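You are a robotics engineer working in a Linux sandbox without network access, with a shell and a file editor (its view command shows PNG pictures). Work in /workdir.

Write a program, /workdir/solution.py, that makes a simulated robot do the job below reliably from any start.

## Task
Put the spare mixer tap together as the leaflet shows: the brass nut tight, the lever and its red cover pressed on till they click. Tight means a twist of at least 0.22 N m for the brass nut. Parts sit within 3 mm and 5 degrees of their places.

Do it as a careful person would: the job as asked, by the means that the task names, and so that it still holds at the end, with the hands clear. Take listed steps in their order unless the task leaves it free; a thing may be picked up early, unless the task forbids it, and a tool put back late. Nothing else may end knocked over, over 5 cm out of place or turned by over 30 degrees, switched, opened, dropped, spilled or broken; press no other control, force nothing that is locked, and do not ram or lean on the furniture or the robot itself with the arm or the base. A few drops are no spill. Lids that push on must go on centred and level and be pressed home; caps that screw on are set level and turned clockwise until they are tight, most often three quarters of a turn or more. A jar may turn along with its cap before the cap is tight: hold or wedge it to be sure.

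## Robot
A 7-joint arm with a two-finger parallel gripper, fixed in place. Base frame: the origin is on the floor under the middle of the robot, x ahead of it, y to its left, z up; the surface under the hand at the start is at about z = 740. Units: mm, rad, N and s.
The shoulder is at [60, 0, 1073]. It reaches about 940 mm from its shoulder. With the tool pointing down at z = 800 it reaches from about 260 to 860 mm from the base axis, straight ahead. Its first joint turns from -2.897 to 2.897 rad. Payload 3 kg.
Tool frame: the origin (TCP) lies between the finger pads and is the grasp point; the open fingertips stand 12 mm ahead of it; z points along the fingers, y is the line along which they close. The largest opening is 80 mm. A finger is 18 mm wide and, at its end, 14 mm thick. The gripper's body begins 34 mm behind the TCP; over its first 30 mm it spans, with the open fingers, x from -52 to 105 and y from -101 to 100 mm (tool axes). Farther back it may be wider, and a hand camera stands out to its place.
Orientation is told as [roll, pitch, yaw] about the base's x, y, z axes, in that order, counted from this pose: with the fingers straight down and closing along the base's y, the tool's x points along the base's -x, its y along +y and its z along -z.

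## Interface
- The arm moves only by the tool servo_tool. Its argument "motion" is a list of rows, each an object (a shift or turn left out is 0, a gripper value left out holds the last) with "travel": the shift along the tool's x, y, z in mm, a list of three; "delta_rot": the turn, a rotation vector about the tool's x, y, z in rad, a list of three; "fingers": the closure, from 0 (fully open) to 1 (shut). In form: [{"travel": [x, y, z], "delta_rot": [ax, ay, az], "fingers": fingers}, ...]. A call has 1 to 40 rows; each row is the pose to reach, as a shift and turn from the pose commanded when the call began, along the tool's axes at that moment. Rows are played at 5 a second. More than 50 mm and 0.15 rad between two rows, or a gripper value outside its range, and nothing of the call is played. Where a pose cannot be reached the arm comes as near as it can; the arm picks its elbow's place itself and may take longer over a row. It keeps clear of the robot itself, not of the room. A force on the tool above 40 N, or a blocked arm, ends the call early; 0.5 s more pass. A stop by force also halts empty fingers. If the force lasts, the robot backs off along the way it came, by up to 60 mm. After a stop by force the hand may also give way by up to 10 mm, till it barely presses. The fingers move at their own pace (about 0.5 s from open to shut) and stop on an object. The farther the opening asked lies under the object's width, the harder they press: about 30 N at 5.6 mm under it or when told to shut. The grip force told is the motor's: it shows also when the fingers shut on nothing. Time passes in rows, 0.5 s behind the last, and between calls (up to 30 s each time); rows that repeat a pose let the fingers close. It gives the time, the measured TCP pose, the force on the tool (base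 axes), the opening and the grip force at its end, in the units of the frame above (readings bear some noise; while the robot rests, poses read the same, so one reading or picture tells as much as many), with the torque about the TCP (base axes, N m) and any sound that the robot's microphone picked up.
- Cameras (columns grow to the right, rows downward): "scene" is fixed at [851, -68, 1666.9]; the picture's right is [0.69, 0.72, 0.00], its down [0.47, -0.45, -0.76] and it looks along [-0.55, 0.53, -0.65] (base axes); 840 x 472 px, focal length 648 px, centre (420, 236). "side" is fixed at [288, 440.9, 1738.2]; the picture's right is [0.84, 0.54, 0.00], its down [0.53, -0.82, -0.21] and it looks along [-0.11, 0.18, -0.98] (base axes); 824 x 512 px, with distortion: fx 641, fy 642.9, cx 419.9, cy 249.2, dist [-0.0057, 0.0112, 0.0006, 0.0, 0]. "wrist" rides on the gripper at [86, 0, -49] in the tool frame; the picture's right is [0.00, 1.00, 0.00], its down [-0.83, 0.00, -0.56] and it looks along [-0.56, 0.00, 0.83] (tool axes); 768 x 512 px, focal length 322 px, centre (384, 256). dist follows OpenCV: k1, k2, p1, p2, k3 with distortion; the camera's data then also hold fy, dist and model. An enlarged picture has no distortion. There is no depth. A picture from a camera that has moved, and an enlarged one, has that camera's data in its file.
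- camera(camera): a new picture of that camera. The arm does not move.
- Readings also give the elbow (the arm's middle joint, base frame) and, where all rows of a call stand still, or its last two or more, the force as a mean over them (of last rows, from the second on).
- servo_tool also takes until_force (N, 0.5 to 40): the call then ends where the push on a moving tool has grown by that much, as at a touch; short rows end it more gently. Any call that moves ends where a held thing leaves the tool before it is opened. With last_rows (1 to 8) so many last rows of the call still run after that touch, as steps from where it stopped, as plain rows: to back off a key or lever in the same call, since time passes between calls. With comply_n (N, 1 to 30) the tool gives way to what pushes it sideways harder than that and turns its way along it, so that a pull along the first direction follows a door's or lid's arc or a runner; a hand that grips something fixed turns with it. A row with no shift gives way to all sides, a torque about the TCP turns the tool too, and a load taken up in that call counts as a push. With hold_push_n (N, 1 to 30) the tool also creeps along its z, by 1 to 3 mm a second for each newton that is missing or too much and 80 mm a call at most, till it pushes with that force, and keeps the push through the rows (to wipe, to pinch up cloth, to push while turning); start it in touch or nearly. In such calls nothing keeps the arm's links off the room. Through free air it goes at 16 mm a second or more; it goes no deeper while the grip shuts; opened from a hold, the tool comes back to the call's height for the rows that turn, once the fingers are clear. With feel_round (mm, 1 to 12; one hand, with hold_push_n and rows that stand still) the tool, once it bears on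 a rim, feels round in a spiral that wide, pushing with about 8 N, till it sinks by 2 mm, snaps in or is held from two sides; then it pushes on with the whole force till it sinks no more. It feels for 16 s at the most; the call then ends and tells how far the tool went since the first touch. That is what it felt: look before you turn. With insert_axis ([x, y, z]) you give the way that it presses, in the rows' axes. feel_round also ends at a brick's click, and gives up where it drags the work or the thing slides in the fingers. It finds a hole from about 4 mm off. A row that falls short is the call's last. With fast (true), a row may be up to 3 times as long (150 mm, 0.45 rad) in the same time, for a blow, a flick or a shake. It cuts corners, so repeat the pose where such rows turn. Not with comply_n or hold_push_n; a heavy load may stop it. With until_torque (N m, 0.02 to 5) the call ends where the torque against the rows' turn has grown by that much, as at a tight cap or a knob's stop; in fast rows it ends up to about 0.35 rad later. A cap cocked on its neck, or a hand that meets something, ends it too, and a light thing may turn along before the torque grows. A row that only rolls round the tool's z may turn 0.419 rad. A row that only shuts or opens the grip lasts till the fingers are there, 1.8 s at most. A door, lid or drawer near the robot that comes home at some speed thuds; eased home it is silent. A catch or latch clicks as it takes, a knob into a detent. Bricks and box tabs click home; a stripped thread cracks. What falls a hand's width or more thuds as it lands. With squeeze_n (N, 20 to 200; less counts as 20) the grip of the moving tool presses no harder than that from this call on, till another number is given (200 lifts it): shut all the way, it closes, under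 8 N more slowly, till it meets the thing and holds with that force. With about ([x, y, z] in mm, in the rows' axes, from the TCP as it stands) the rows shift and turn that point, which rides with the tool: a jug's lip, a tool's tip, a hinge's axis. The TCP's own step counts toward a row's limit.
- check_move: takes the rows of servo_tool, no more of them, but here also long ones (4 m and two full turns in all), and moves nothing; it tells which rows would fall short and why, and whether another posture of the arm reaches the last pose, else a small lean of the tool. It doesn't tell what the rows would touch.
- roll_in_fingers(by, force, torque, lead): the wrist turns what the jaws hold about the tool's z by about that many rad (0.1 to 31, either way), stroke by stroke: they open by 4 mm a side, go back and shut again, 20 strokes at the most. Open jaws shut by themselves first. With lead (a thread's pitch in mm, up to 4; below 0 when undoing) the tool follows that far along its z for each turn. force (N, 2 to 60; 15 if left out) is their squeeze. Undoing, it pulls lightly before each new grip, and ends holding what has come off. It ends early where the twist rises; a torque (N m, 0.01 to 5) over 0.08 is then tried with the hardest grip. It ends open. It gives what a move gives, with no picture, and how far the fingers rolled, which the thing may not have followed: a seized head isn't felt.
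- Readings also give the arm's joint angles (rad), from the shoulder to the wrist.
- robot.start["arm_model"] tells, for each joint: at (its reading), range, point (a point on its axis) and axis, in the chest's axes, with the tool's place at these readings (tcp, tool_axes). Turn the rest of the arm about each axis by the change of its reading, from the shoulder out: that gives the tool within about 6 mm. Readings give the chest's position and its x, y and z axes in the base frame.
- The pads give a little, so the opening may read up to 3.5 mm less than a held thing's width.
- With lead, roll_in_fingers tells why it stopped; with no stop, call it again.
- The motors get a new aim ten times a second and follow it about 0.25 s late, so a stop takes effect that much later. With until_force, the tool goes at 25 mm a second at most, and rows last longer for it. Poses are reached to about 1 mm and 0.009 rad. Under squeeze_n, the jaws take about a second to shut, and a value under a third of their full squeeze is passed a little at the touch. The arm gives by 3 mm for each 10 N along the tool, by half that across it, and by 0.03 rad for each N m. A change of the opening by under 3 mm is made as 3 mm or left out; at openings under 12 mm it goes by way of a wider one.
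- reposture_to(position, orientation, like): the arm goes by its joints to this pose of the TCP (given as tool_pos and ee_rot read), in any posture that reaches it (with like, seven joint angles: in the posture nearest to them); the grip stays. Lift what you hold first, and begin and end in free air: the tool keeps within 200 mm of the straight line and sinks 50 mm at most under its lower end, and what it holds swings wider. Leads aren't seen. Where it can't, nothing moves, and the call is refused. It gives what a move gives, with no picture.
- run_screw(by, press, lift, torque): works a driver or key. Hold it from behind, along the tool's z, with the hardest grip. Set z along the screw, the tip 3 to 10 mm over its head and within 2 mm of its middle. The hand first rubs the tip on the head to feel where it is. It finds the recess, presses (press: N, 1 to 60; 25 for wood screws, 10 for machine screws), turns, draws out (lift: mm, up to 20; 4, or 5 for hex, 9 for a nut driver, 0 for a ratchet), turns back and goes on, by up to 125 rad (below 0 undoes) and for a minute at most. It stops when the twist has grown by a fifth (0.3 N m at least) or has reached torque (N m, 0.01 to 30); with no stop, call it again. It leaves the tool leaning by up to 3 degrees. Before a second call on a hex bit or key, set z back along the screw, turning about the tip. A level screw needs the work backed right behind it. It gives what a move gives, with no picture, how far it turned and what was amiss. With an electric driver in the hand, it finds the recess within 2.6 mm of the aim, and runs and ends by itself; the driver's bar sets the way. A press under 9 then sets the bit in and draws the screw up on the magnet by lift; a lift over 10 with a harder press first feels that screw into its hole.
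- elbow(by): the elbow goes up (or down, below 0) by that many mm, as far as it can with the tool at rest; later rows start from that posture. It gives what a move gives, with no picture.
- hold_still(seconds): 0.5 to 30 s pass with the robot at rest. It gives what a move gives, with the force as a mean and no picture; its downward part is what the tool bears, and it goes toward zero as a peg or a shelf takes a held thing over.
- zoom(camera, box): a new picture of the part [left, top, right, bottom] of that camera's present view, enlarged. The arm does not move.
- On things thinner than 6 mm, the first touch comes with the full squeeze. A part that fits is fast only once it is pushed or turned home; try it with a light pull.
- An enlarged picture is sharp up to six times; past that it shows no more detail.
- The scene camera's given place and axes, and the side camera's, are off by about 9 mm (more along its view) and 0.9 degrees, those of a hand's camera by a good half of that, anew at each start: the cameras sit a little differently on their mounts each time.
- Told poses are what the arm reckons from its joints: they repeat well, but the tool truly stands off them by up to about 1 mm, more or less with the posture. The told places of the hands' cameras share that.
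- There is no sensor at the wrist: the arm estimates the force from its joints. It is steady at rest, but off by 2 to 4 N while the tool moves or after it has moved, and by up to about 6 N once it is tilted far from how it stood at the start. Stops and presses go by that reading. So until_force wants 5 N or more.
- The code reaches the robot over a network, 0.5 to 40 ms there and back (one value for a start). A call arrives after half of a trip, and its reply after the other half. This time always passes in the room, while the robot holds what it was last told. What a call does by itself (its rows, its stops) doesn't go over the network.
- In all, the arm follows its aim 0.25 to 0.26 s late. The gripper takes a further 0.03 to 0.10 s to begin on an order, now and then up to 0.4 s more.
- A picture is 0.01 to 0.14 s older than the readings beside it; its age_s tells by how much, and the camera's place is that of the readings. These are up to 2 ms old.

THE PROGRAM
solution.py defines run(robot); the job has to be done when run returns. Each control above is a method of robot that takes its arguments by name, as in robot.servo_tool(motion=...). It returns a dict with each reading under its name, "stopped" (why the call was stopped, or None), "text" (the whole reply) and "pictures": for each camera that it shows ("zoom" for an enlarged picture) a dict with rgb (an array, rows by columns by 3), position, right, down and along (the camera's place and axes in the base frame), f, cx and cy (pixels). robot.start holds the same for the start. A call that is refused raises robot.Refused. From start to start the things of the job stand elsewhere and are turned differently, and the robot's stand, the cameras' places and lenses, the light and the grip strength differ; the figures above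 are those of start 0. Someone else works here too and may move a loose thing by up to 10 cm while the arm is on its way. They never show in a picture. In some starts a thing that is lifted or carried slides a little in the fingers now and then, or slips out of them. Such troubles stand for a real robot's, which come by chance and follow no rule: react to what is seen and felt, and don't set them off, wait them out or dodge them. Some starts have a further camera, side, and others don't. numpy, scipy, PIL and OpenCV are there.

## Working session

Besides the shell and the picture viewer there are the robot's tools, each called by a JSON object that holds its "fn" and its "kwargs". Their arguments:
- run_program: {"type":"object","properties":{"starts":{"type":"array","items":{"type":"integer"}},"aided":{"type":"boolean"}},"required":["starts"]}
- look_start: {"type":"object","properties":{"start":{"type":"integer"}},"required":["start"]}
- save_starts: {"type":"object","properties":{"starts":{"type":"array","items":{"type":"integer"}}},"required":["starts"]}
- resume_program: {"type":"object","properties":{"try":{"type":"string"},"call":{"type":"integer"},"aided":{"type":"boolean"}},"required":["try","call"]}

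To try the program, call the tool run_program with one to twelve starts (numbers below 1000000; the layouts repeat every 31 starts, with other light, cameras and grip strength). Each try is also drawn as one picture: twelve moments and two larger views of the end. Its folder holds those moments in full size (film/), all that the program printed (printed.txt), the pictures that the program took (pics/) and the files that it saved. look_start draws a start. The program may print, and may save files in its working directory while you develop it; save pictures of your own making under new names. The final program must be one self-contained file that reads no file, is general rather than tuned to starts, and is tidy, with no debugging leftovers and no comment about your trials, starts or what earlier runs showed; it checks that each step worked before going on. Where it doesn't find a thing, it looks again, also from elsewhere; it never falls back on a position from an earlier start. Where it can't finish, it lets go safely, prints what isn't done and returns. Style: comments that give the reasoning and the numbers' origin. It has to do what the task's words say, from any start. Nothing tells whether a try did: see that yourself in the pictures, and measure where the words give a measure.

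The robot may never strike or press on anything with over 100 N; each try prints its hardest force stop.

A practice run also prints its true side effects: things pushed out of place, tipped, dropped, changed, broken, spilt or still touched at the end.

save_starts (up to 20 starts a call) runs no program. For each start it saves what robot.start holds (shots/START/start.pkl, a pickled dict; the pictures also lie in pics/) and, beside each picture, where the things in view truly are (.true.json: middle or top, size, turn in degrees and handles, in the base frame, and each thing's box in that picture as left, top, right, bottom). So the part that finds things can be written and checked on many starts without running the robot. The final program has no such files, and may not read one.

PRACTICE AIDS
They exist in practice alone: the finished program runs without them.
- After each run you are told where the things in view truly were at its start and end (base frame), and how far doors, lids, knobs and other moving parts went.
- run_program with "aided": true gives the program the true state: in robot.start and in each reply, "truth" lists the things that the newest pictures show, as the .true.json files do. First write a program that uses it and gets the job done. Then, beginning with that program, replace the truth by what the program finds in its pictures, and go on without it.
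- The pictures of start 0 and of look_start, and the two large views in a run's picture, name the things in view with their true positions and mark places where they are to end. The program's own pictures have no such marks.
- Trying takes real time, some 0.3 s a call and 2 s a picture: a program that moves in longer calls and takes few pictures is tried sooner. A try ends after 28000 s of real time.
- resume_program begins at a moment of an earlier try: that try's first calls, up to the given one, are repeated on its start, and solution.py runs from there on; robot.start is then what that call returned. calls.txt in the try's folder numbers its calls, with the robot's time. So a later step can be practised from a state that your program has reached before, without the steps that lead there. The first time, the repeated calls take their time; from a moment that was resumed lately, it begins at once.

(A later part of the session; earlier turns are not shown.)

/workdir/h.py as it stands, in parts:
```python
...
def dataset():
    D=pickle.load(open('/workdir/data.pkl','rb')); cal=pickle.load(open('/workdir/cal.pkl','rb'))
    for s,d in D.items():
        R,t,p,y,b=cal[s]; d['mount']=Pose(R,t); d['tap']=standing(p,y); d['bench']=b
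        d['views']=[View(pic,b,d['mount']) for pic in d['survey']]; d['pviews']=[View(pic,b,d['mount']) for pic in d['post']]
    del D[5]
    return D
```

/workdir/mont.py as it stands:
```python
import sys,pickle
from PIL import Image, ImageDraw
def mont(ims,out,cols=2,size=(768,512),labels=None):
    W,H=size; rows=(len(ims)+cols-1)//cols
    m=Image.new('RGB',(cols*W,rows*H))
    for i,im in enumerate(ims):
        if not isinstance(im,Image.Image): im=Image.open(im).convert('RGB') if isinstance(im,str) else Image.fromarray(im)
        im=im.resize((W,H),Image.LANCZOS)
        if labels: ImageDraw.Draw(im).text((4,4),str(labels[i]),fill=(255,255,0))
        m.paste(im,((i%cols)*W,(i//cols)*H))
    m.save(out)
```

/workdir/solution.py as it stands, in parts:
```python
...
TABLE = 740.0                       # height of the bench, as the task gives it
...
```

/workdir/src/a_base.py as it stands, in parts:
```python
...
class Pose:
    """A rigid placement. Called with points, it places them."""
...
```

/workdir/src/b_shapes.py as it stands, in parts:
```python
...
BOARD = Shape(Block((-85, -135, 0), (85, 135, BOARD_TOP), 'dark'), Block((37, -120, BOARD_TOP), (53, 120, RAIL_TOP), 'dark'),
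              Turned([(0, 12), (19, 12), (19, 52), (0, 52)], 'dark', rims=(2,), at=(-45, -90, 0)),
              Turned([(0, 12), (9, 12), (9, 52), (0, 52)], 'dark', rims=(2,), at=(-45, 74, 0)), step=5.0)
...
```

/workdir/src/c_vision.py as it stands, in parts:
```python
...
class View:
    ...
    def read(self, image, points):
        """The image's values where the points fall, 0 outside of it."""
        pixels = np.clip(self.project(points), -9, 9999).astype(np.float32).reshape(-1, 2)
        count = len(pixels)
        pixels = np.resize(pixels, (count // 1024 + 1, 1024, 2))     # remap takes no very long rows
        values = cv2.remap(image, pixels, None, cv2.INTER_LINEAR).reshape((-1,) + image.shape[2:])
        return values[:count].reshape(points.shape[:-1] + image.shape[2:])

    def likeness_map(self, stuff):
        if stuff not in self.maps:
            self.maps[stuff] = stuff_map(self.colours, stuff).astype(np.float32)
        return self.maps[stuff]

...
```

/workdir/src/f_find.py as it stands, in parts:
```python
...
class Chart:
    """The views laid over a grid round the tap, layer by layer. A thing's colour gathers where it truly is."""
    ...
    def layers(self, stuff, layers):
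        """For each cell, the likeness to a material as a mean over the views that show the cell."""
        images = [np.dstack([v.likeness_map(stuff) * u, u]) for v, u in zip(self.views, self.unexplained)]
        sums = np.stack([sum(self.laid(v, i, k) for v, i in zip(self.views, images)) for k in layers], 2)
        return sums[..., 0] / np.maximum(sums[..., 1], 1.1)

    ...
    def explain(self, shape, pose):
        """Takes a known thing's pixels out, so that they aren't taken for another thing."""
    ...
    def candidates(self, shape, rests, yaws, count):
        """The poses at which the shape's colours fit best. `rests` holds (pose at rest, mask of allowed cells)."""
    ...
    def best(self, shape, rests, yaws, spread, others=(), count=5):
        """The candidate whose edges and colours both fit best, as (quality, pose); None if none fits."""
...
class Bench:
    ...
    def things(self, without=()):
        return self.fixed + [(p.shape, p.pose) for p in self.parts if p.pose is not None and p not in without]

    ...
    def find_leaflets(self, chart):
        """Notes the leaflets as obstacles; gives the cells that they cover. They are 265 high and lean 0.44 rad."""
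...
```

```bash
cd /workdir && cat src/f_find.py h.py t28.py t22.py exp/spy.py
```

```text
# ----------------------------------------------------------------------------------------- finding things

VERBOSE = False  #DBG
def some(items, count):
    return items[np.linspace(0, len(items) - 1, count).astype(int)]


def apart(shape, one, other):
    """How far two poses of a shape lie apart, in mm. A turn about its own axis counts only if it shows."""
    points = np.array([shape.middle, (0, 0, 0)])
    return float(np.linalg.norm(one(points) - other(points), axis=1).max())


def marks(shape, rest, count=48):
    """Points where the shape at rest shows its colour (weight over 0), and points just beside it."""
    points, rise = rest(shape.points), shape.normals @ rest.R[2]
    on_top = (rise > 0.7) & ~shape.hides(shape.points, rest.inv()(Z * 5000))
    own = np.flatnonzero(np.where(shape.stuff == 'chrome', on_top, rise > -0.5))    # chrome sides mirror the bench
    beside = (points[own][:, None] + ring(8) * 11).reshape(-1, 3)
    clear = some(np.flatnonzero(cKDTree(points[:, :2]).query(beside[:, :2])[0] > 6), count)
    stuffs = shape.stuff[np.r_[some(own, count), own[clear // 8]]]
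    # In a slanted view a tall thing's sides cover some of the points beside it, so these count for less.
    against = 1.0 if 'chrome' in stuffs else min(1.0, 25 / np.ptp(points[:, 2]))
    return np.vstack([points[some(own, count)], beside[clear]]), stuffs, np.repeat([1, -against], count) / count


class Chart:
    """The views laid over a grid round the tap, layer by layer. A thing's colour gathers where it truly is."""
    STEP = 3.0
    CORNER, CELLS = np.array([-720.0, -450.0, 0.0]), (480, 290, 42)     # in the tap's axes

    def __init__(self, views, tap):
        self.views, self.frame = views, tap @ Pose(t=self.CORNER)
        self.floor = self.frame(np.moveaxis(np.indices(self.CELLS[:2] + (1,)), 0, -1)[:, :, 0] * self.STEP)
        self.unexplained = [v.open_pixels().copy() for v in views]
        self.stacks = {}

    def laid(self, view, image, layer):
        """An image of the view as it falls on one layer of the grid."""
        grid = view.camera.inv() @ self.frame
        lens = np.array([[view.focal, 0, view.centre[0]], [0, view.focal, view.centre[1]], [0, 0, 1]])
        to_pixel = lens @ np.c_[grid.R[:, 1], grid.R[:, 0], grid.t / self.STEP + grid.R[:, 2] * layer]
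        return cv2.warpPerspective(image, to_pixel, self.CELLS[1::-1], flags=cv2.INTER_LINEAR | cv2.WARP_INVERSE_MAP)

    def layers(self, stuff, layers):
        """For each cell, the likeness to a material as a mean over the views that show the cell."""
        images = [np.dstack([v.likeness_map(stuff) * u, u]) for v, u in zip(self.views, self.unexplained)]
        sums = np.stack([sum(self.laid(v, i, k) for v, i in zip(self.views, images)) for k in layers], 2)
        return sums[..., 0] / np.maximum(sums[..., 1], 1.1)

    def stack(self, stuff):
        if stuff not in self.stacks:
            self.stacks[stuff] = self.layers(stuff, range(self.CELLS[2]))
        return self.stacks[stuff]

    def explain(self, shape, pose):
        """Takes a known thing's pixels out, so that they aren't taken for another thing."""
        stuffs = {'chrome' if s == 'white' else s for s in shape.stuff} - {'dark'}
        for view, unexplained in zip(self.views, self.unexplained):
            outline = np.zeros_like(unexplained)
            radius = int(4 * view.focal / np.linalg.norm(pose.t - view.camera.t)) + 1
            for pixel in np.clip(view.project(pose(shape.points)), -99, 9999).astype(int):
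                cv2.circle(outline, pixel.tolist(), radius, 1, -1)
            unexplained[(outline > 0) & (sum(view.likeness_map(s) for s in stuffs) > 0.2)] = 0
        self.stacks = {}

    def candidates(self, shape, rests, yaws, count):
        """The poses at which the shape's colours fit best. `rests` holds (pose at rest, mask of allowed cells)."""
        strides = np.array([self.CELLS[1] * self.CELLS[2], self.CELLS[2], 1])
        found = []
        for rest, allowed in rests:
            points, stuffs, weights = marks(shape, rest)
            lead = np.argmin(np.linalg.norm(points - np.median(points[weights > 0], 0), axis=1) + 99 * (weights < 0))
            layer = round(points[lead, 2] / self.STEP)
            seeds = np.argwhere((self.stack(stuffs[lead])[:, :, layer] > 0.3) & allowed)
            for yaw in yaws if len(seeds) else []:
                steps = np.rint((points - points[lead]) @ turn(Z * yaw).T / self.STEP).astype(int) @ strides
                cells = (seeds @ strides[:2] + layer)[:, None] + steps
                score = sum(self.stack(s).take(cells[:, stuffs == s], mode='clip') @ weights[stuffs == s]
                            for s in set(stuffs))
                for _ in range(count):
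                    best = np.argmax(score)
                    spot = standing(np.r_[seeds[best] * self.STEP, 0], yaw) @ Pose(t=-points[lead] * [1, 1, 0])
                    found.append((score[best], self.frame @ spot @ rest))
                    score[np.linalg.norm(seeds - seeds[best], axis=1) * self.STEP < 15] = -1
        kept = []
        for score, pose in sorted(found, key=lambda f: -f[0]):
            if len(kept) < count and score > 0.2 and all(apart(shape, pose, k) > 14 for _, k in kept):
                kept.append((score, pose))
        return kept

    def best(self, shape, rests, yaws, spread, others=(), count=5):
        """The candidate whose edges and colours both fit best, as (quality, pose); None if none fits."""
        found = []
        for score, pose in self.candidates(shape, rests, yaws, count):
            views = [v for v in self.views if v.shows(pose(some(shape.points, 60))).mean() > 0.5]
            views = sorted(views, key=lambda v: np.linalg.norm(v.camera.t - pose.t))[:4]
            if views:
                pose, edges = fit(views, shape, pose, spread, turn(Z * pose.yaw), 3 + 1.2 * spread[0], others)
                if VERBOSE: print('   cand', round(score, 2), pose.t, round(pose.tilt, 2), round(edges, 2), colour_match(views, shape, pose, others), len(views))  #DBG
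                # Things that are there match 0.53 to 0.9 of their edges, chance matches up to 0.43.
                if edges > 0.45 and (colour_match(views, shape, pose, others) or 0) > 0.5:
                    found.append((edges + score / 2, pose))
        return max(found, key=lambda f: f[0], default=None)


class Part:
    """One part of the kit. `pose` is None while its place isn't known."""

    def __init__(self, name):
        self.name, self.shape, self.recipe = name, SHAPES[name], RECIPES[name]
        self.pose, self.fitted = None, False
        self.round = name not in ('spout', 'lever')

    def rests(self, upset):
        """The ways it may rest, as (axes, height of what it rests on): as set out or, if `upset`, after a fall."""
        if self.name == 'spout' and not upset:
            # It can't stand on its hub alone: it tips 0.26 rad on to its nozzle, more or less so where one end
            # is on the board. On its side, the nozzle lies 0.1 rad lower than the hub.
            ways = [(turn(Y * -pitch), 0) for pitch in (0.19, 0.26)]
            ways += [(turn(Y * -pitch), BOARD_TOP) for pitch in (0, 0.26, 0.35)]
            return ways + [(turn(Y * -0.1) @ turn(X * roll), 0) for roll in (np.pi / 2, -np.pi / 2)]
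        if self.name == 'spout':
            return [(turn(Y * -pitch) @ turn(X * roll), height) for roll in (1.57, -1.57, 0.5, -0.5, 3.14)
                    for pitch, height in ((-0.1, 0), (0.15, BOARD_TOP), (0.3, RAIL_TOP))]
        if self.shape.size[2] < 6:
            tilts = [turn(0.3 * way) for way in ring(8)] if upset else [np.eye(3)]
            return [(R, height) for R in tilts for height in ((0,) if upset else (0, BOARD_TOP, RAIL_TOP))]
        rolls = (np.pi, np.pi / 2, -np.pi / 2)[:2 if self.round else 3] if upset else (0,)
        return [(turn(X * roll), height) for roll in rolls for height in (0, BOARD_TOP)]


class Bench:
    """What stands where."""
    # Things that are hard to mistake come first; each one found is no longer mistaken for a later one.
    SEARCH_ORDER = ('slip ring', 'base seal', 'dome cover', 'cartridge', 'spout', 'lever', 'plinth ring')

    def __init__(self, tap):
        self.tap = tap
        self.parts = [Part(name) for name in LEAFLET]
        self.fixed, self.leaflets, self.clutter = [(BODY, tap)], np.zeros((0, 3)), np.zeros((0, 3))

    def things(self, without=()):
        return self.fixed + [(p.shape, p.pose) for p in self.parts if p.pose is not None and p not in without]

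    def survey(self, views):
        """Finds all that isn't on the tap yet, afresh."""
        chart = Chart(views, self.tap)
        loose = [p for p in self.parts if not p.fitted]
        for part in loose:
            part.pose = None
        self.fixed = [(BODY, self.tap)]
        free = ~self.find_leaflets(chart)
        for shape, pose in self.things():
            chart.explain(shape, pose)
        for shape, yaws, spread in ((BOARD, np.arange(-0.8, 0.8, 0.05), [5, 5, 0, 0, 0, 0.05]),
                                    (POT, [0], [8, 8, 0, 0, 0, 0])):
            found = chart.best(shape, [(Pose(), free)], yaws, spread, count=2 if shape is BOARD else 8)
            if found:
                self.fixed.append((shape, found[1]))
        self.fixed += [(KNOB, pose) for score, pose in chart.candidates(KNOB, [(Pose(), free)], [0], 3) if score > 0.62]
        support = Relief(np.vstack([pose(shape.points) for shape, pose in self.fixed])).under(chart.floor, 16) - TABLE
        order = sorted(loose, key=lambda p: (self.SEARCH_ORDER + (p.name,)).index(p.name))
        for upset, part in itertools.product((False, True), order):
            if part.pose is None:
                self.find_part(chart, part, upset, free, support)
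        # Whatever else isn't bare bench, or wasn't seen, counts as 30 high: the tallest of the other kit's flat parts.
        strange = cv2.morphologyEx((chart.layers('bench', [0]) < 0.25).astype(np.uint8), cv2.MORPH_OPEN, np.ones((4, 4)))
        cells = chart.floor[strange > 0]
        known = cKDTree(np.vstack([pose(shape.points)[:, :2] for shape, pose in self.things()]))
        self.clutter = cells[np.isinf(known.query(cells[:, :2], distance_upper_bound=35)[0])] + Z * 30

    def find_leaflets(self, chart):
        """Notes the leaflets as obstacles; gives the cells that they cover. They are 265 high and lean 0.44 rad."""
        grey = binary_fill_holes(chart.layers('chrome', [0])[..., 0] > 0.4).astype(np.uint8)
        paper = cv2.morphologyEx(grey, cv2.MORPH_OPEN, np.ones((31, 9))) > 0     # wider than any part
        paper = np.maximum.accumulate(paper & (self.tap.inv()(chart.floor)[..., 1] > 0), 1)
        columns = np.flatnonzero(paper.any(1))
        feet = chart.floor[columns, paper.argmax(1)[columns]]
        upward = Z + np.tan(0.44) * self.tap.R[:, 1]
        self.leaflets = (feet[:, None] + np.outer(np.arange(0, 270, 5.0), upward)).reshape(-1, 3)
        return paper

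    def find_part(self, chart, part, upset, free, support):
        rests = []
        for R, height in part.rests(upset):
            hub = part.shape.points[part.shape.points[:, 0] > -30]
            rest = Pose(R, Z * (height - (hub @ R[2]).min()))
            rests.append((rest, free & (support > height - 3) if part.name != 'spout' else free))
        turnable = not part.round or (upset and part.shape.size[2] > 6)
        yaws = np.arange(72) * np.pi / 36 if turnable else [0]
        if part.name == 'spout' or upset:
            spread = [5, 5, 4, 0.15, 0.12, 0.08]
        else:
            spread = [3, 3, 1.5, 0.01, 0.01, 0.06 * turnable]
        found = chart.best(part.shape, rests, yaws, spread, self.things()[:1])
        print('FOUND', part.name, upset, found and (round(found[0], 2), found[1].t, round(found[1].tilt, 2)))  #DBG
        if found:
            part.pose = found[1]
            chart.explain(part.shape, part.pose)

    def relief(self, without=(), more=(), spare_post=False):
        """The obstacles, without some parts and with some more (shape, pose)."""
        clutter = self.clutter
        for part in without:
            if part.pose is not None:
                clutter = clutter[cKDTree(part.pose(part.shape.points)).query(clutter, distance_upper_bound=45)[0] > 45]
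        points = np.vstack([pose(shape.points) for shape, pose in self.things(without) + list(more)])
        if spare_post:
            points = points[np.linalg.norm((points - self.tap.t)[:, :2], axis=1) > 33]
        return Relief(np.vstack([points, self.leaflets, clutter]))


class Relief:
    """The height of all that stands on the bench. What clears it can also be lifted straight up."""
    CELL, HALF = 2.0, 620

    def __init__(self, points):
        self.maps = {0: np.full((2 * self.HALF, 2 * self.HALF), TABLE, np.float32)}
        np.maximum.at(self.maps[0], self.cells(points), points[:, 2])

    def cells(self, points):
        cells = np.clip(np.rint(points[..., :2] / self.CELL).astype(int) + self.HALF, 0, 2 * self.HALF - 1)
        return cells[..., 0], cells[..., 1]

    def under(self, points, margin):
        """The greatest height within a margin round each point."""
        if margin not in self.maps:
            size = int(2 * margin / self.CELL) | 1
            self.maps[margin] = cv2.dilate(self.maps[0], cv2.getStructuringElement(cv2.MORPH_ELLIPSE, (size, size)))
        return self.maps[margin][self.cells(points)]

    def gap(self, points, margin):
        return (points[..., 2] - self.under(points, margin)).min(-1)

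    def room(self, points):
        """How far each point lies from the nearest thing, seen from above."""
        if 'room' not in self.maps:
            bare = (self.maps[0] < TABLE + 3).astype(np.uint8)
            self.maps['room'] = cv2.distanceTransform(bare, cv2.DIST_L2, 5) * self.CELL
        return self.maps['room'][self.cells(points)]
import pickle,time,glob,json,sys,os
from mont import mont
for _f in sorted(glob.glob('/workdir/src/[a-k]_*.py')): exec(compile(open(_f).read(),_f,'exec'))
np.set_printoptions(suppress=True,precision=2,linewidth=200)
def load(run): return pickle.load(open(glob.glob(f'/workdir/runs/{run}'.rstrip('/')+('' if run.endswith('/') else '*')+'/log.pkl')[0],'rb'))
def dots(im,uv,col=(0,255,0),r=12):
    for p in uv:
        if np.all(abs(p)<5000): cv2.circle(im,(int(round(p[0]*16)),int(round(p[1]*16))),r,col,-1,cv2.LINE_AA,4)
def overlay(view,items,im=None,gain=1):
    im=np.clip(view.rgb.astype(float)*gain,0,255).astype(np.uint8) if im is None else im
    for k,(shape,pose) in enumerate(items):
        c=gather(view,shape,pose,1.5,[it for j,it in enumerate(items) if j!=k])
        if len(c.points):
            m=c.matched(.45); uv=view.project(c.points); dots(im,uv[m>.4],(0,255,0)); dots(im,uv[m<=.4],(255,0,0))
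    return im
def mount_from_dev(he):
    he=np.array(he,float); return MOUNT@Pose(turn(he[3:]).T,he[:3])
TN={'screw cover':'red cover','swivel spout':'spout','spare tap lever':'lever','tap cartridge':'cartridge'}
exec(open('/workdir/exp/spy.py').read())
def calls(run): return pickle.load(open(glob.glob(f'/workdir/runs/{run}'.rstrip('/')+('' if run.endswith('/') else '*')+'/log.pkl')[0],'rb'))
def pics(C): 
    out={}; w=80
    for n,(name,k,r) in enumerate(C):
        w=r.get('gripper_width',w)
        if name in('zoom','camera'): out[n]=dict(list(_unpack(r)['pictures'].values())[0],w=w,truth=r.get('truth'))
    return out
def dataset():
    D=pickle.load(open('/workdir/data.pkl','rb')); cal=pickle.load(open('/workdir/cal.pkl','rb'))
    for s,d in D.items():
        R,t,p,y,b=cal[s]; d['mount']=Pose(R,t); d['tap']=standing(p,y); d['bench']=b
        d['views']=[View(pic,b,d['mount']) for pic in d['survey']]; d['pviews']=[View(pic,b,d['mount']) for pic in d['post']]
    del D[5]
    return D
exec(open('h.py').read())
import io,contextlib
D=dataset(); out={}
for s,d in D.items():
    if len(sys.argv)>1 and str(s) not in sys.argv[1:]: continue
    t0=time.time(); B=Bench(d['tap']); f=io.StringIO()
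    with contextlib.redirect_stdout(f): B.survey(d['views'])
    Q=[l.split('(')[1].split(',')[0] if '(' in l else 'NONE' for l in f.getvalue().replace('np.float64(','').replace('),',',').strip().split('\n')]
    o=[]
    for p in B.parts:
        T=[t for t in d['truth'] if TN.get(t['name'],t['name'])==p.name]
        if p.pose is None: o.append(p.name[:4]+' MISSING'); continue
        e=min(np.linalg.norm(p.pose(p.shape.middle)-t['centre']) for t in T)
        o.append('%s %.1f'%(p.name[:4],e)+(' tilt%.0f/%d'%(np.degrees(p.pose.tilt),T[0]['tilt']) if abs(np.degrees(p.pose.tilt)-T[0]['tilt'])>1.5 else '')+(' dy%.0f'%np.degrees(wrap(p.pose.yaw-np.radians(T[0]['yaw']))) if not p.round else ''))
    for sh,p in B.fixed[1:]:
        nm={id(BOARD):'board',id(POT):'pot',id(KNOB):'knob'}[id(sh)]; T=[t for t in d['truth'] if nm in t['name']]
        o.append('%s %.0f'%(nm,min([np.linalg.norm(p.t[:2]-t['centre'][:2]) for t in T]+[999])))
    print(s,'; '.join(o),'| minQ',min(Q),'%.0fs'%(time.time()-t0),flush=True)
    out[s]=dict(fixed=[({id(BODY):'BODY',id(BOARD):'BOARD',id(POT):'POT',id(KNOB):'KNOB'}[id(sh)],p.R,p.t) for sh,p in B.fixed],parts=[p.pose and (p.pose.R,p.pose.t) for p in B.parts],leaflets=B.leaflets,clutter=B.clutter)
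    pickle.dump(out[s],open(f'/tmp/bench{s}.pkl','wb'))
exec(open('h.py').read())
D=pickle.load(open('data.pkl','rb'))
def kit_yaw(views, post):
    yaws=bearing(post)-np.pi/2+np.linspace(-np.pi/2,np.pi/2,61)
    corners=np.array([(x,y,10) for x in (-43,43) for y in (-43,43)]*1,float)
    tabs=np.array([(x,y,2) for x in (-66,-58,58,66) for y in (-7,7)],float)
    P=lambda q:np.stack([standing(post,y)(q) for y in yaws])
    sc=shared_likeness(views,'dark',P(corners)).mean(1)+shared_likeness(views,'chrome',P(tabs)).mean(1)
    sc=gaussian_filter1d(sc,1.5)
    return yaws[np.argmax(sc)],sc.max()
cal={}
for s,d in D.items():
    bench=bench_colour(d['start']['pictures']['wrist']['rgb']); b2=bench_colour(d['survey'][2]['rgb'])
    sv=[View(p,b2,MOUNT) for p in d['survey']]; pv=[View(p,b2,MOUNT) for p in d['post']]; fv=View(d['fingers'],b2,MOUNT)
    p=d['start']['pictures']['scene']; c,sc=post_candidates([View(p,bench_colour(p['rgb']))],[300,300],900)
    post=post_candidates(sv,c[0],90)[0][0]
    yaw,ys=kit_yaw(pv,post); t0=time.time()
    m,body,q=calibrate(pv,fv,standing(post,yaw)); e=MOUNT.inv()@m
    print(s,bench,b2,'n',len(c),sc[:2],c[0][:2],post[:2],'yaw %.1f %.2f'%(np.degrees(yaw),ys),'->',body.t,'%.2f q%.2f'%(np.degrees(body.yaw),q),e.t,turn_of(e.R)*1000,'%.1fs'%(time.time()-t0))
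    cal[s]=(m.R,m.t,body.t,body.yaw,b2)
pickle.dump(cal,open('cal.pkl','wb'))


import pickle, time, glob, copy
np.set_printoptions(suppress=True, precision=2, linewidth=200)
def _pack(r):
    r = dict(r); r['pictures'] = {k: dict(p, rgb=cv2.imencode('.png', p['rgb'], [cv2.IMWRITE_PNG_COMPRESSION, 1])[1]) for k, p in r.get('pictures', {}).items()}; return r
def _unpack(r):
    r = dict(r); r['pictures'] = {k: dict(p, rgb=cv2.imdecode(p['rgb'], 1)) for k, p in r['pictures'].items()}; return r
class ReplayOver(BaseException): pass
class Spy:
    """Logs calls; can replay the first `upto` calls of an earlier log."""
    def __init__(s, robot, replay=None, upto=0):
        s.r = robot; s.n = 0; s.quiet = False; s.upto = upto; s.Refused = robot.Refused if robot else KeyError
        s.old = pickle.load(open(glob.glob(f'/workdir/runs/{replay}*/log.pkl')[0], 'rb')) if replay else None
        s.start = _unpack(s.old[0][2]) if replay else robot.start
        s.log = [('start', {}, _pack(s.start))]; s.last = s.start
    def __getattr__(s, name):
        def call(**k):
            s.n += 1
            if s.n <= s.upto and s.n < len(s.old):
                if s.old[s.n][0] != name: print('REPLAY MISMATCH', s.n, name, s.old[s.n][0]); raise ReplayOver()
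                s.log.append(s.old[s.n]); r = _unpack(s.old[s.n][2])
            else:
                if s.r is None: raise ReplayOver()
                try: r = getattr(s.r, name)(**k)
                except s.Refused as e:
                    s.n -= 1; print('REFUSED', name, e); raise
                s.log.append((name, k, _pack(r)))
            s.last = r
            if s.quiet: return r
            if name in ('camera', 'zoom'): print(f'  [{s.n}] pic')
            elif name != 'check_move':
                known = ('clock','tool_pos','ee_rot','wrist_','gripper_','joint','elbow','chest')
                extra = ' | '.join(l for l in r['text'].split('\n') if not l.startswith(known + ('stops so far', 'mean force'))).replace("the force on the tool changed by as much as was asked; the commanded pose now lies on the row's line, as far along as the tool got", 'FORCE')
                o = ','.join(f'{a}={b}' for a, b in k.items() if a != 'motion')
                print(f"  [{s.n}] t{r['clock']} {len(k['motion']) if 'motion' in k else name} {o} {r['tool_pos']} {r['ee_rot']} F{r['wrist_force']} T{r['wrist_torque']} w{r['gripper_width']}/{r['gripper_force']} {extra}".replace(', ', ' '))
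            else: print(f'  [{s.n}]', name, r['text'])
            return r
        return call
    def save(s): pickle.dump(s.log, open('log.pkl', 'wb'))
TN = {'screw cover': 'red cover', 'swivel spout': 'spout', 'spare tap lever': 'lever', 'tap cartridge': 'cartridge'}
```

```bash
cd /workdir && cat exp/e6.py; cat exp/e7.py; cat t29.py; ls runs; ls shots
```

```text
REPLAY = ('007', 148)
def run(robot):
    spy = Spy(robot, *REPLAY); t0 = time.time()
    try: body(spy)
    finally:
        spy.save(); print('real', time.time() - t0); print(' \n' * 450)

def body(spy):
    arm = Arm(spy); arm.bench = bench_colour(spy.start['pictures']['wrist']['rgb'])
    post = np.array([618.6, -129.9, 740]); views = []
    for sw in (1.6, 0, -1.6):
        arm.go(hand_pose(post + Z * 175, sw))
        views.append(arm.look_at(post + np.vstack([ring(12) * 60, ring(12) * 22 + Z * 115]), 8))
    arm.mount, tap, q = calibrate(views, arm.look([150, 330, 618, 510]), standing(post, -1.571), MOUNT)
    print('tap', tap.t, tap.yaw, q); post = tap.t
    def truth():
        print('TRUTH', [(t['name'][:9], t['centre'], t['tilt'], t['yaw']) for t in spy.last.get('truth', []) if np.hypot(*(np.array(t['centre']) - post)[:2]) < 90])
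    def pick(name, place, yaw, height, opening=0, squeeze=40, part_yaw=0):
        shape = SHAPES[name]; R = fingers_down(yaw); place = np.array(place, float); print('=====', name)
        arm.go(Pose(arm.tool.R, [*arm.tool.t[:2], 950]), Pose(R, [*place[:2], 950]), Pose(R, place + Z * (height + 60)), opening=80)
        pose = standing(place, part_yaw)
        v = arm.look_at(pose(shape.points), 12); pose, q = fit([v], shape, pose, [4, 4, .5, 0, 0, .05 * (name in ('spout', 'lever'))]); print('fit', pose.t, pose.yaw, q)
        goal = Pose(R, pose.t + Z * height)
        arm.go(goal.shifted(Z * 15)); arm.go(goal, stride=5, until_force=8); arm.settle(goal, .5)
        arm.grip(opening, rows=6, squeeze_n=squeeze); held = arm.tool.inv() @ pose
        arm.shift(Z * 30, stride=10); arm.go(Pose(R, [*arm.tool.t[:2], 950]))
        return held
    def over(name, held, yaw, top):
        shape = SHAPES[name]
        goal = Pose(fingers_down(yaw), post + Z * (top + 12 + held.t[2])); arm.go(Pose(goal.R, [*goal.t[:2], 950]), goal)
        v = arm.look_at((arm.tool @ held)(shape.points[np.linalg.norm(shape.points[:, :2], axis=1) < 70]), 10)
        pose, q = fit([v], shape, arm.tool @ held, [2, .3, .7, .01, .05, .02 * (name in ('spout', 'lever'))], axes=arm.tool.R, reach=5)
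        new = arm.tool.inv() @ pose; print('held', held.t, '->', new.t, turn_of(new.R @ held.R.T) * 57.3, q)
        want = Pose(turn_onto(pose.axis, Z) @ pose.R, post + Z * (top + 4)) @ new.inv()
        arm.go(want, stride=5); arm.settle(want); return want
    def show():
        arm.go(Pose(arm.tool.R, post + Z * 200), opening=80); arm.look_at(post + np.vstack([ring(12) * 35, ring(12) * 30 + Z * 150]), 8); truth()
    def drop(name, held, depth):
        want = over(name, held, bearing(post), 115)
        arm.go(want.shifted(-Z * 12), stride=1.5, until_force=6)
        if not arm.stopped: arm.go(want.shifted(-Z * (4 + depth)), stride=5, until_force=6)
        arm.grip(75); show()
    rail = np.radians(-12)
    drop('base seal', pick('base seal', [478, 79, 760], rail + np.pi / 2, 12.6, 55, 200), 40)
    drop('plinth ring', pick('plinth ring', [659, -356, 740], -.5, 15), 44)
    drop('slip ring', pick('slip ring', [566, 61, 760], rail + np.pi / 2, 12.6, 0, 20), 40)
    yaw = np.radians(168); hub = np.array([568, 152, 752]) + level(yaw) * 73.5
    held = pick('spout', hub, yaw + np.pi, 48, 0, 200, yaw)
    want = over('spout', held, tap.yaw + np.pi, 115)
    arm.go(want.shifted(-Z * 14), stride=1.5, until_force=8)
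    if not arm.stopped: arm.go(want.shifted(-Z * 84), stride=5, until_force=8)
    arm.grip(75); show()
    drop('slip ring', pick('slip ring', [654, 42, 760], rail + np.pi / 2, 12.6, 0, 20), 20)
    held = pick('cartridge', [414, -131, 740], -.3, 48, 0, 40)
    want = over('cartridge', held, bearing(post), 115)
    arm.go(want.shifted(-Z * 14), stride=1.5, until_force=6)
    if not arm.stopped: arm.go(want.shifted(-Z * 44), stride=4, until_force=6)
    arm.grip(75); show()
    held = pick('brass nut', [591, -271, 740], -.4, 17, 0, 40)
    want = over('brass nut', held, bearing(post) + 1.5, 155)
    arm.go(want.shifted(-Z * 60), stride=2, until_force=6)
    arm.look([234, 312, 534, 512]); truth()
    print('@@@@')
    for k in range(3):
        r = spy.roll_in_fingers(by=14, force=20, torque=0.3, lead=1.5); arm.note(r); print({a: b for a, b in r.items() if a not in ('text', 'truth', 'pictures', 'elbow', 'chest axes', 'chest position')})
        arm.look([234, 312, 534, 512]); print([t for t in spy.last['truth'] if 'nut' in t['name']])
        if 'twist' in r['text'] or 'tight' in r['text']: break
    arm.grip(70); arm.shift(Z * 70); show()
    held = pick('dome cover', [508, -83, 740], -.3, 26, 0, 200)
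    want = over('dome cover', held, bearing(post), 155)
    arm.go(want.shifted(-Z * 70), stride=3, until_force=6); arm.grip(75); show()
    yaw = np.radians(-101); hub = np.array([441, -343, 740]) + level(yaw) * 38
    held = pick('lever', hub, yaw + np.pi, 20, 0, 200, yaw)
    want = over('lever', held, tap.yaw + np.pi, 155)
    arm.go(want.shifted(-Z * 40), stride=1.5, until_force=6); arm.look([234, 312, 534, 512]); truth()
    for f in (10, 15, 20, 28):
        arm.go(arm.tool.shifted(-Z * 14), stride=1, until_force=f)
        if 'click' in arm.reply['text']: break
    arm.grip(70); show()
    held = pick('red cover', [535, -207, 740], -.3, 14, 0, 200)
    want = over('red cover', held, bearing(post), 175)
    arm.go(want.shifted(-Z * 25), stride=1, until_force=5); arm.look([234, 312, 534, 512]); truth()
    for f in (10, 15, 20, 28):
        arm.go(arm.tool.shifted(-Z * 14), stride=1, until_force=f)
        if 'click' in arm.reply['text']: break
    arm.grip(50); arm.go(Pose(arm.tool.R, post + Z * 230), opening=80); arm.look_at(post + np.vstack([ring(12) * 35, ring(12) * 30 + Z * 180]), 8); truth()
    R = fingers_down(rail); at = np.array([477.8, 79.6, 760])
    arm.go(Pose(R, [*at[:2], 970]), Pose(R, at + Z * 30))
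    for w in (55, 54, 53, 52, 50):
        arm.go(Pose(R, at + Z * 8), stride=8, until_force=8); arm.grip(w, rows=5); arm.shift(Z * 10, stride=5); arm.look([234, 290, 534, 490])
        print('SEAL', w, [t for t in spy.last['truth'] if 'seal' in t['name']]); arm.shift(-Z * 10, stride=5); arm.grip(70)
    arm.shift(Z * 100)

def run(robot):
    spy = Spy(robot); spy.quiet = True; t0 = time.time()
    try:
        arm = Arm(spy)
        arm.bench = bench_colour(robot.start['pictures']['wrist']['rgb'])
        p = robot.start['pictures']['scene']
        post = post_candidates([View(p, bench_colour(p['rgb']))], [300, 300], 900)[0][0]
        views = []
        for az, r in ((28, 520), (20, 350), (0, 350), (0, 560), (-20, 350), (-28, 520)):
            arm.go(hand_pose(SHOULDER * [1, 1, 0] + level(bearing(post) + np.radians(az)) * (r + 86) + Z * (TABLE + 340)))
            views.append(arm.look([106, 0, 661, 370]))
        post = post_candidates(views, post, 90)[0][0]; print(post)
        for sw in (-1.6, 0, 1.6):
            arm.go(hand_pose(post + Z * 175, sw))
            arm.look_at(post + np.vstack([ring(12) * 60, ring(12) * 22 + Z * 115]), 8)
        arm.look([150, 330, 618, 510])
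    finally:
        spy.save(); print('real', time.time() - t0); print(' \n' * 450)
exec(open('h.py').read())
D=dataset(); VERBOSE=True
import cProfile,pstats
for s in sys.argv[1:]:
    d=D[int(s)]; B=Bench(d['tap']); pr=cProfile.Profile(); pr.enable(); B.survey(d['views']); pr.disable()
if len(sys.argv)==2: pstats.Stats(pr).sort_stats('cumtime').print_stats(14)
002_start0
003_start0
004_start9
005_start9
006_start0
006_start1
006_start3
006_start4
007_start3
008_start3
009_start10
009_start11
009_start12
009_start13
009_start14
009_start15
009_start2
009_start5
009_start6
009_start7
009_start8
009_start9
0
1
10
11
12
13
14
15
2
3
4
5
6
7
8
9
```

View /workdir/start0/pics/000_scene.png

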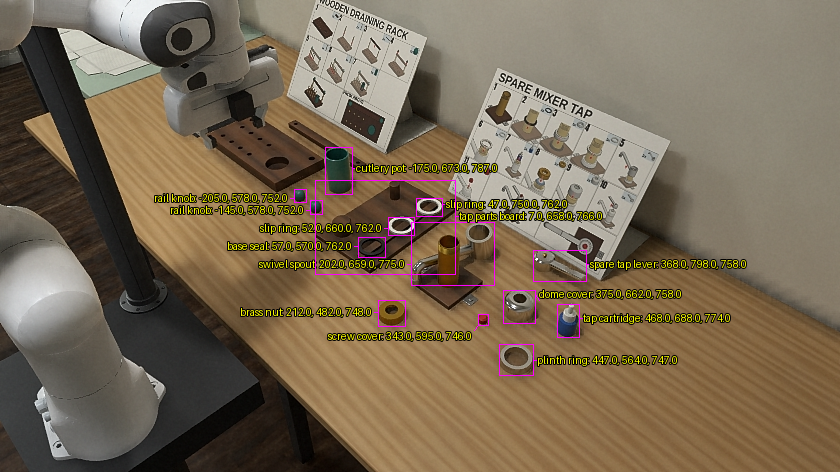

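```bash
cd /workdir && export OMP_NUM_THREADS=1 && python - <<'E'
import re
s=open('src/f_find.py').read()
s=s.replace('''    def best(self, shape, rests, yaws, spread, others=(), count=5):
        """The candidate whose edges and colours both fit best, as (quality, pose); None if none fits."""
        found = []
        for score, pose in self.candidates(shape, rests, yaws, count):
''','''    def best(self, shape, rests, yaws, spread, others=(), least=0.45):
        """The candidate whose edges and colours both fit best, as (quality, pose); None if none fits.

        Things that are there match 0.53 to 0.9 of their edges, chance matches up to 0.43.
        """
        found = []
        for score, pose in self.candidates(shape, rests, yaws, 10):
            if found and max(f[0] for f in found) > 0.7 + score / 2:
                break
''')
s=s.replace('''                # Things that are there match 0.53 to 0.9 of their edges, chance matches up to 0.43.
                if edges > 0.45 and''','''                if edges > least and''')
s=s.replace('''        free = ~self.find_leaflets(chart)
''','''        wood = chart.layers('bench', [0]) + chart.layers('dark', [0])
        on_bench = (cv2.blur(wood, (41, 41)) > 0.4) & (np.linalg.norm(chart.floor[..., :2], axis=-1) < 960)
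        free = on_bench & ~self.find_leaflets(chart)
''')
s=s.replace("found = chart.best(shape, [(Pose(), free)], yaws, spread, count=2 if shape is BOARD else 8)","found = chart.best(shape, [(Pose(), free)], yaws, spread, least=0.3)    # nothing else has their looks")
open('src/f_find.py','w').write(s)
E
(python t28.py 0 1 2 3 4 6 7 > /tmp/a.txt 2>&1 & python t28.py 8 9 10 11 12 13 14 15 > /tmp/b.txt 2>&1; wait; cat /tmp/a.txt /tmp/b.txt)
```

```text
0 base 0.9; plin 1.3; slip 1.0; spou MISSING; slip 0.8; cart 1.2; bras 1.8; dome 1.3; leve 1.5 dy1; red  0.9; board 4; pot 2; knob 3; knob 3 | minQ 0.9 35s
1 base 1.0; plin 1.6; slip 1.3; spou 2.3 dy-0; slip 1.1; cart 0.6; bras 1.9; dome 1.1; leve 1.1 dy-0; red  0.5; board 1; pot 3; knob 3; knob 2 | minQ 0.95 25s
2 base 0.5; plin 0.7; slip 0.7; spou 2.1 dy0; slip 0.6; cart 0.7; bras 0.2; dome 1.3; leve 1.1 dy-0; red  0.4; board 1; pot 2; knob 2; knob 1 | minQ 1.14 16s
3 base 5.4; plin 0.7; slip 1.1; spou 5.5 dy0; slip 0.9; cart 0.4; bras 0.9; dome 1.2; leve 1.2 dy-1; red  0.8; board 0; pot 2; knob 3; knob 2 | minQ 1.04 20s
4 base 2.0; plin 2.8; slip 2.5; spou 3.1 dy-0; slip 2.7; cart 2.5; bras 2.5; dome 1.9; leve 2.2 dy0; red  1.4; board 4; pot 2; knob 5; knob 5 | minQ 0.99 19s
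6 base 1.1; plin 2.1; slip 2.1; spou 3.3 dy0; slip 1.8; cart 2.6; bras 2.7; dome 1.3; leve 1.1 dy-0; red  2.3; board 1; pot 3; knob 3; knob 3; knob 312 | minQ 0.84 21s
7 base 2.2; plin 2.3; slip 2.2; spou 2.4 dy0; slip 2.3; cart 2.0; bras 1.7; dome 2.7; leve 2.4 dy0; red  2.6; board 5; pot 1; knob 1; knob 1 | minQ 1.11 18s
8 base 1.9; plin 1.6; slip 1.5; spou 1.5 dy1; slip 1.7; cart 1.8; bras 2.9; dome 1.8; leve 1.3 dy0; red  1.7; board 1; pot 3; knob 1; knob 1 | minQ 0.98 27s
9 base 2.5; plin 2.6; slip 1.3; spou 4.0 dy1; slip 1.0; cart 2.8; bras 3.1; dome 2.6; leve 2.6 dy1; red  4.1; board 1; pot 2; knob 4; knob 1; knob 310 | minQ 0.98 23s
10 base 1.7; plin 2.2; slip 2.2; spou 2.8 dy0; slip 1.9; cart 1.5; bras 2.4; dome 3.2; leve 1.6 dy-0; red  2.0; board 3; pot 2; knob 5; knob 5; knob 308 | minQ 1.0 23s
11 base 2.1; plin 1.8; slip 2.7; spou 2.8 dy0; slip 2.8; cart 1.7; bras 1.4; dome 2.2; leve 2.1 dy0; red  2.2; board 5; pot 2; knob 2; knob 3 | minQ 1.05 18s
12 base 1.6; plin 1.2; slip 2.0; spou 1.7 dy0; slip 1.8; cart 1.8; bras 1.1; dome 1.6; leve 1.9 dy-0; red  1.6; board 1; pot 2; knob 1; knob 2 | minQ 1.08 17s
13 base 0.6; plin 1.5; slip 1.5; spou 1.9 tilt88/90 dy-0; slip 1.0; cart 1.0; bras 0.5; dome 1.2; leve 1.4 dy-0; red  1.1; board 2; pot 2; knob 3; knob 2 | minQ 1.01 17s
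14 base 1.5; plin 1.1; slip 1.1; spou 3.3 dy-0; slip 1.0; cart 1.4; bras 1.3; dome 1.8; leve 2.0 dy0; red  0.7; board 1; pot 4; knob 1; knob 1 | minQ 1.07 20sbash:  3141 Killed                     python t28.py 8 9 10 11 12 13 14 15 > /tmp/b.txt 2>&1
```

```bash
cd /workdir && export OMP_NUM_THREADS=1 && free -m; cat /sys/fs/cgroup/memory.max 2>/dev/null; sed -i 's/^    pickle.dump(out\[s\]/    d.clear(); pickle.dump(out[s]/' t28.py; python t29.py 0 0 2>&1 | head -60
```

```text
               total        used        free      shared  buff/cache   available
Mem:            3984         348        3647          13         207        3636
Swap:              0           0           0
   cand 0.77 [  7.92 654.18 739.52] 0.0 0.57 0.7823342680931091 4
   cand 0.7 [  8.91 636.96 739.52] 0.0 0.42 0.7632368206977844 4
   cand 0.66 [ 10.25 611.39 739.52] 0.0 0.39 0.6712546944618225 3
   cand 0.63 [  7.83 655.33 739.52] 0.0 0.57 0.792090654373169 4
   cand 0.63 [-15.87 638.98 739.52] 0.0 0.13 0.6981892585754395 4
   cand 0.61 [  8.1  654.21 739.52] 0.0 0.58 0.7949820756912231 4
   cand 0.61 [ -4.16 655.39 739.52] 0.0 0.2 0.7412561774253845 4
   cand 0.61 [ -9.22 654.11 739.52] 0.0 0.3 0.7162144184112549 4
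   cand 0.6 [-338.36  683.98  739.52] 0.0 0.15 0.6364829540252686 2
   cand 0.59 [-381.59  659.54  739.52] 0.0 0.13 0.7032773494720459 2
   cand 0.58 [-198.83  708.19  739.52] 0.0 0.27 0.5807907581329346 2
   cand 0.55 [-174.08  674.56  739.52] 0.0 0.48 0.6132606267929077 2
   cand 0.52 [-197.02  706.25  739.52] 0.0 0.25 0.5926010012626648 2
   cand 0.48 [-173.97  674.33  739.52] 0.0 0.48 0.6202806234359741 2
   cand 0.46 [-197.67  713.36  739.52] 0.0 0.23 0.557310163974762 2
   cand 0.43 [-194.9   702.54  739.52] 0.0 0.27 0.6016203761100769 2
   cand 0.43 [-196.    704.81  739.52] 0.0 0.27 0.5938395261764526 2
   cand 0.42 [-196.97  705.8   739.52] 0.0 0.27 0.5935765504837036 2
   cand 0.39 [-174.04  674.58  739.52] 0.0 0.47 0.6130218505859375 2
   cand 0.38 [-173.94  674.12  739.52] 0.0 0.49 0.6189413666725159 2
   cand 0.8 [ 52.51 659.87 760.12] 0.0 0.67 0.812365710735321 4
   cand 0.76 [ 47.65 749.27 759.43] 0.0 0.77 0.756903350353241 4
FOUND slip ring False (np.float64(1.15), array([ 47.65, 749.27, 759.43]), 0.0)
   cand 0.8 [ 52.51 659.87 760.12] 0.0 0.67 0.812365710735321 4
FOUND slip ring False (np.float64(1.07), array([ 52.51, 659.87, 760.12]), 0.0)
   cand 0.67 [ 57.57 570.05 758.83] 0.0 0.85 0.9205837845802307 4
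FOUND base seal False (np.float64(1.19), array([ 57.57, 570.05, 758.83]), 0.0)
   cand 0.95 [374.76 661.42 738.89] 0.0 0.58 0.994927167892456 4
FOUND dome cover False (np.float64(1.06), array([374.76, 661.42, 738.89]), 0.0)
   cand 0.51 [467.63 688.48 738.99] 0.0 0.8 0.7672567367553711 4
FOUND cartridge False (np.float64(1.05), array([467.63, 688.48, 738.99]), 0.0)
   cand 0.62 [-220.73  814.35  741.86] 0.27 0.27 0.20219215750694275 1
   cand 0.62 [-202.26  813.34  757.87] 0.65 0.35 0.7477500438690186 1
   cand 0.61 [655.89 237.95 750.99] 0.3 0.4 0.8173235058784485 1
   cand 0.6 [-232.66  809.    759.85] 0.33 0.25 0.7512881755828857 1
   cand 0.58 [-373.19  805.99  770.1 ] 1.8 0.28 0.649425745010376 1
   cand 0.57 [512.08 257.8  762.9 ] 1.76 0.29 0.7369394302368164 2
   cand 0.56 [-507.85  809.97  753.4 ] 0.06 0.23 0.8011853694915771 1
   cand 0.56 [671.84 241.65 752.37] 0.1 0.29 0.9066869020462036 2
   cand 0.55 [-472.8   843.13  762.06] 1.56 0.27 0.6108907461166382 1
   cand 0.55 [-306.64  815.41  742.54] 0.25 0.3 0.15544310212135315 1
FOUND spout False None
   cand 0.62 [601.47 234.18 738.94] 0.0 0.17 0.8216046094894409 2
   cand 0.62 [617.64 234.48 739.11] 0.0 0.14 0.7813758850097656 1
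   cand 0.57 [-393.41  835.44  739.83] 0.0 0.4 0.872364342212677 1
   cand 0.57 [-216.22  836.02  739.38] 0.0 0.38 0.8520306348800659 1
   cand 0.57 [329.67 799.   739.26] 0.0 0.61 0.9021811485290527 4
   cand 0.53 [586.48 234.07 738.96] 0.0 0.16 0.8283263444900513 2
   cand 0.53 [633.34 235.05 739.66] 0.0 0.2 0.8132532835006714 1
   cand 0.53 [-373.12  836.78  738.96] 0.0 0.43 0.7968248724937439 1
   cand 0.52 [-404.23  836.18  739.13] 0.0 0.33 0.8794384598731995 1
   cand 0.51 [-262.82  835.47  738.99] 0.0 0.42 0.7413509488105774 1
FOUND lever False (np.float64(0.9), array([329.67, 799.  , 739.26]), 0.0)
   cand 0.86 [447.44 564.66 739.11] 0.0 0.77 0.94880610704422 4
FOUND plinth ring False (np.float64(1.2), array([447.44, 564.66, 739.11]), 0.0)
   cand 0.79 [212.72 483.01 738.34] 0.0 0.77 0.8806121349334717 3
FOUND brass nut False (np.float64(1.16), array([212.72, 483.01, 738.34]), 0.0)
   cand 0.64 [343.58 594.62 738.96] 0.0 0.73 0.7827485203742981 4
FOUND red cover False (np.float64(1.05), array([343.58, 594.62, 738.96]), 0.0)
   cand 0.73 [533.75 269.44 787.29] 1.42 0.22 0.5795181393623352 2
```

```bash
cd /workdir && export OMP_NUM_THREADS=1 && python - <<'E'
s=open('src/f_find.py').read()
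s=s.replace('''    def candidates(self, shape''','''    def drop_background(self):
        """Takes out leaflets, wall and stand: what isn't wood and is wider than any part (80 mm)."""
        for view, unexplained in zip(self.views, self.unexplained):
            small = cv2.resize(view.likeness_map('bench') + view.likeness_map('dark'), None, fx=0.25, fy=0.25)
            size = int(80 * 0.25 * view.focal / (view.camera.t[2] - TABLE))
            wide = cv2.erode((cv2.medianBlur(small, 5) < 0.4).astype(np.uint8), disc(size))
            unexplained[cv2.resize(cv2.dilate(wide, disc(size + 6)), unexplained.shape[::-1]) > 0] = 0

    def candidates(self, shape''')
s=s.replace('''def apart(shape''','''def disc(width):
    return cv2.getStructuringElement(cv2.MORPH_ELLIPSE, (int(width) | 1,) * 2)


def apart(shape''')
s=s.replace('''            size = int(2 * margin / self.CELL) | 1
            self.maps[margin] = cv2.dilate(self.maps[0], cv2.getStructuringElement(cv2.MORPH_ELLIPSE, (size, size)))
''','''            self.maps[margin] = cv2.dilate(self.maps[0], disc(2 * margin / self.CELL))
''')
s=s.replace('''        for shape, pose in self.things():
            chart.explain(shape, pose)
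''','''        chart.drop_background()
        for shape, pose in self.things():
            chart.explain(shape, pose)
''')
s=s.replace("for score, pose in self.candidates(shape, rests, yaws, 10):","for score, pose in self.candidates(shape, rests, yaws, 8):")
open('src/f_find.py','w').write(s)
E
python t29.py 0 0 2>&1 | head -50 | tail -32
```

```text
FOUND slip ring False (np.float64(1.15), array([ 47.65, 749.27, 759.43]), 0.0)
   cand 0.8 [ 52.51 659.87 760.12] 0.0 0.67 0.812365710735321 4
FOUND slip ring False (np.float64(1.07), array([ 52.51, 659.87, 760.12]), 0.0)
   cand 0.67 [ 57.57 570.05 758.83] 0.0 0.85 0.9205837845802307 4
FOUND base seal False (np.float64(1.19), array([ 57.57, 570.05, 758.83]), 0.0)
   cand 0.95 [374.76 661.42 738.89] 0.0 0.58 0.994927167892456 4
FOUND dome cover False (np.float64(1.06), array([374.76, 661.42, 738.89]), 0.0)
   cand 0.51 [467.63 688.48 738.99] 0.0 0.8 0.7672567367553711 4
FOUND cartridge False (np.float64(1.05), array([467.63, 688.48, 738.99]), 0.0)
   cand 0.69 [ 52.4  820.27 767.5 ] 1.45 0.22 0.47891122102737427 4
   cand 0.68 [201.69 821.04 765.18] 1.5 0.23 0.3310663402080536 4
   cand 0.59 [ 64.04 817.58 765.18] 1.18 0.24 0.49218684434890747 4
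   cand 0.59 [ 95.32 819.69 766.26] 1.45 0.22 0.44500309228897095 4
   cand 0.59 [123.8  819.6  766.53] 1.46 0.19 0.4416736960411072 4
   cand 0.59 [ 60.84 823.22 765.23] 1.38 0.21 0.5252009034156799 4
   cand 0.58 [174.45 819.34 767.52] 1.5 0.19 0.30591797828674316 4
   cand 0.58 [216.62 820.76 766.18] 1.52 0.23 0.3925442397594452 4
FOUND spout False None
   cand 0.57 [-216.22  836.02  739.38] 0.0 0.38 0.8520306348800659 1
   cand 0.55 [329.67 799.   739.26] 0.0 0.61 0.9021811485290527 4
   cand 0.55 [177.28 832.23 738.71] 0.0 0.21 0.7237471342086792 4
   cand 0.54 [-370.99  836.03  739.6 ] 0.0 0.45 0.7905212640762329 1
   cand 0.52 [154.15 832.47 738.63] 0.0 0.16 0.7295212149620056 4
   cand 0.52 [-278.    835.98  738.96] 0.0 0.4 0.7474640011787415 1
   cand 0.51 [135.6  832.26 738.76] 0.0 0.16 0.7124187350273132 4
   cand 0.5 [105.51 833.14 738.7 ] 0.0 0.19 0.7184668779373169 4
FOUND lever False (np.float64(0.89), array([329.67, 799.  , 739.26]), 0.0)
   cand 0.86 [447.44 564.66 739.11] 0.0 0.77 0.94880610704422 4
FOUND plinth ring False (np.float64(1.2), array([447.44, 564.66, 739.11]), 0.0)
   cand 0.79 [212.72 483.01 738.34] 0.0 0.77 0.8806121349334717 3
FOUND brass nut False (np.float64(1.16), array([212.72, 483.01, 738.34]), 0.0)
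   cand 0.64 [343.58 594.62 738.96] 0.0 0.73 0.7827485203742981 4
```

```bash
cd /workdir && export OMP_NUM_THREADS=1 && cat > t30.py <<'E'
exec(open('h.py').read())
D=dataset(); d=D[int(sys.argv[1])]
ch=Chart(d['views'],d['tap']); ch.drop_background()
ims=[]
for v,u in zip(d['views'],ch.unexplained):
    im=v.rgb.copy(); im[u==0]=im[u==0]*0.5+np.array([0,0,120]); l=(v.likeness_map('chrome')*u)[...,None]; im=(im*(1-l*.6)+l*.6*np.array([0,255,0])).astype(np.uint8); ims.append(im)
print(im.shape)
cv2.imwrite('/tmp/m.png',np.vstack([np.hstack([cv2.resize(i,(640,426)) for i in ims[k:k+3]]) for k in (0,3)])[...,::-1])
E
python t30.py 0
```

```text
(512, 768, 3)
```

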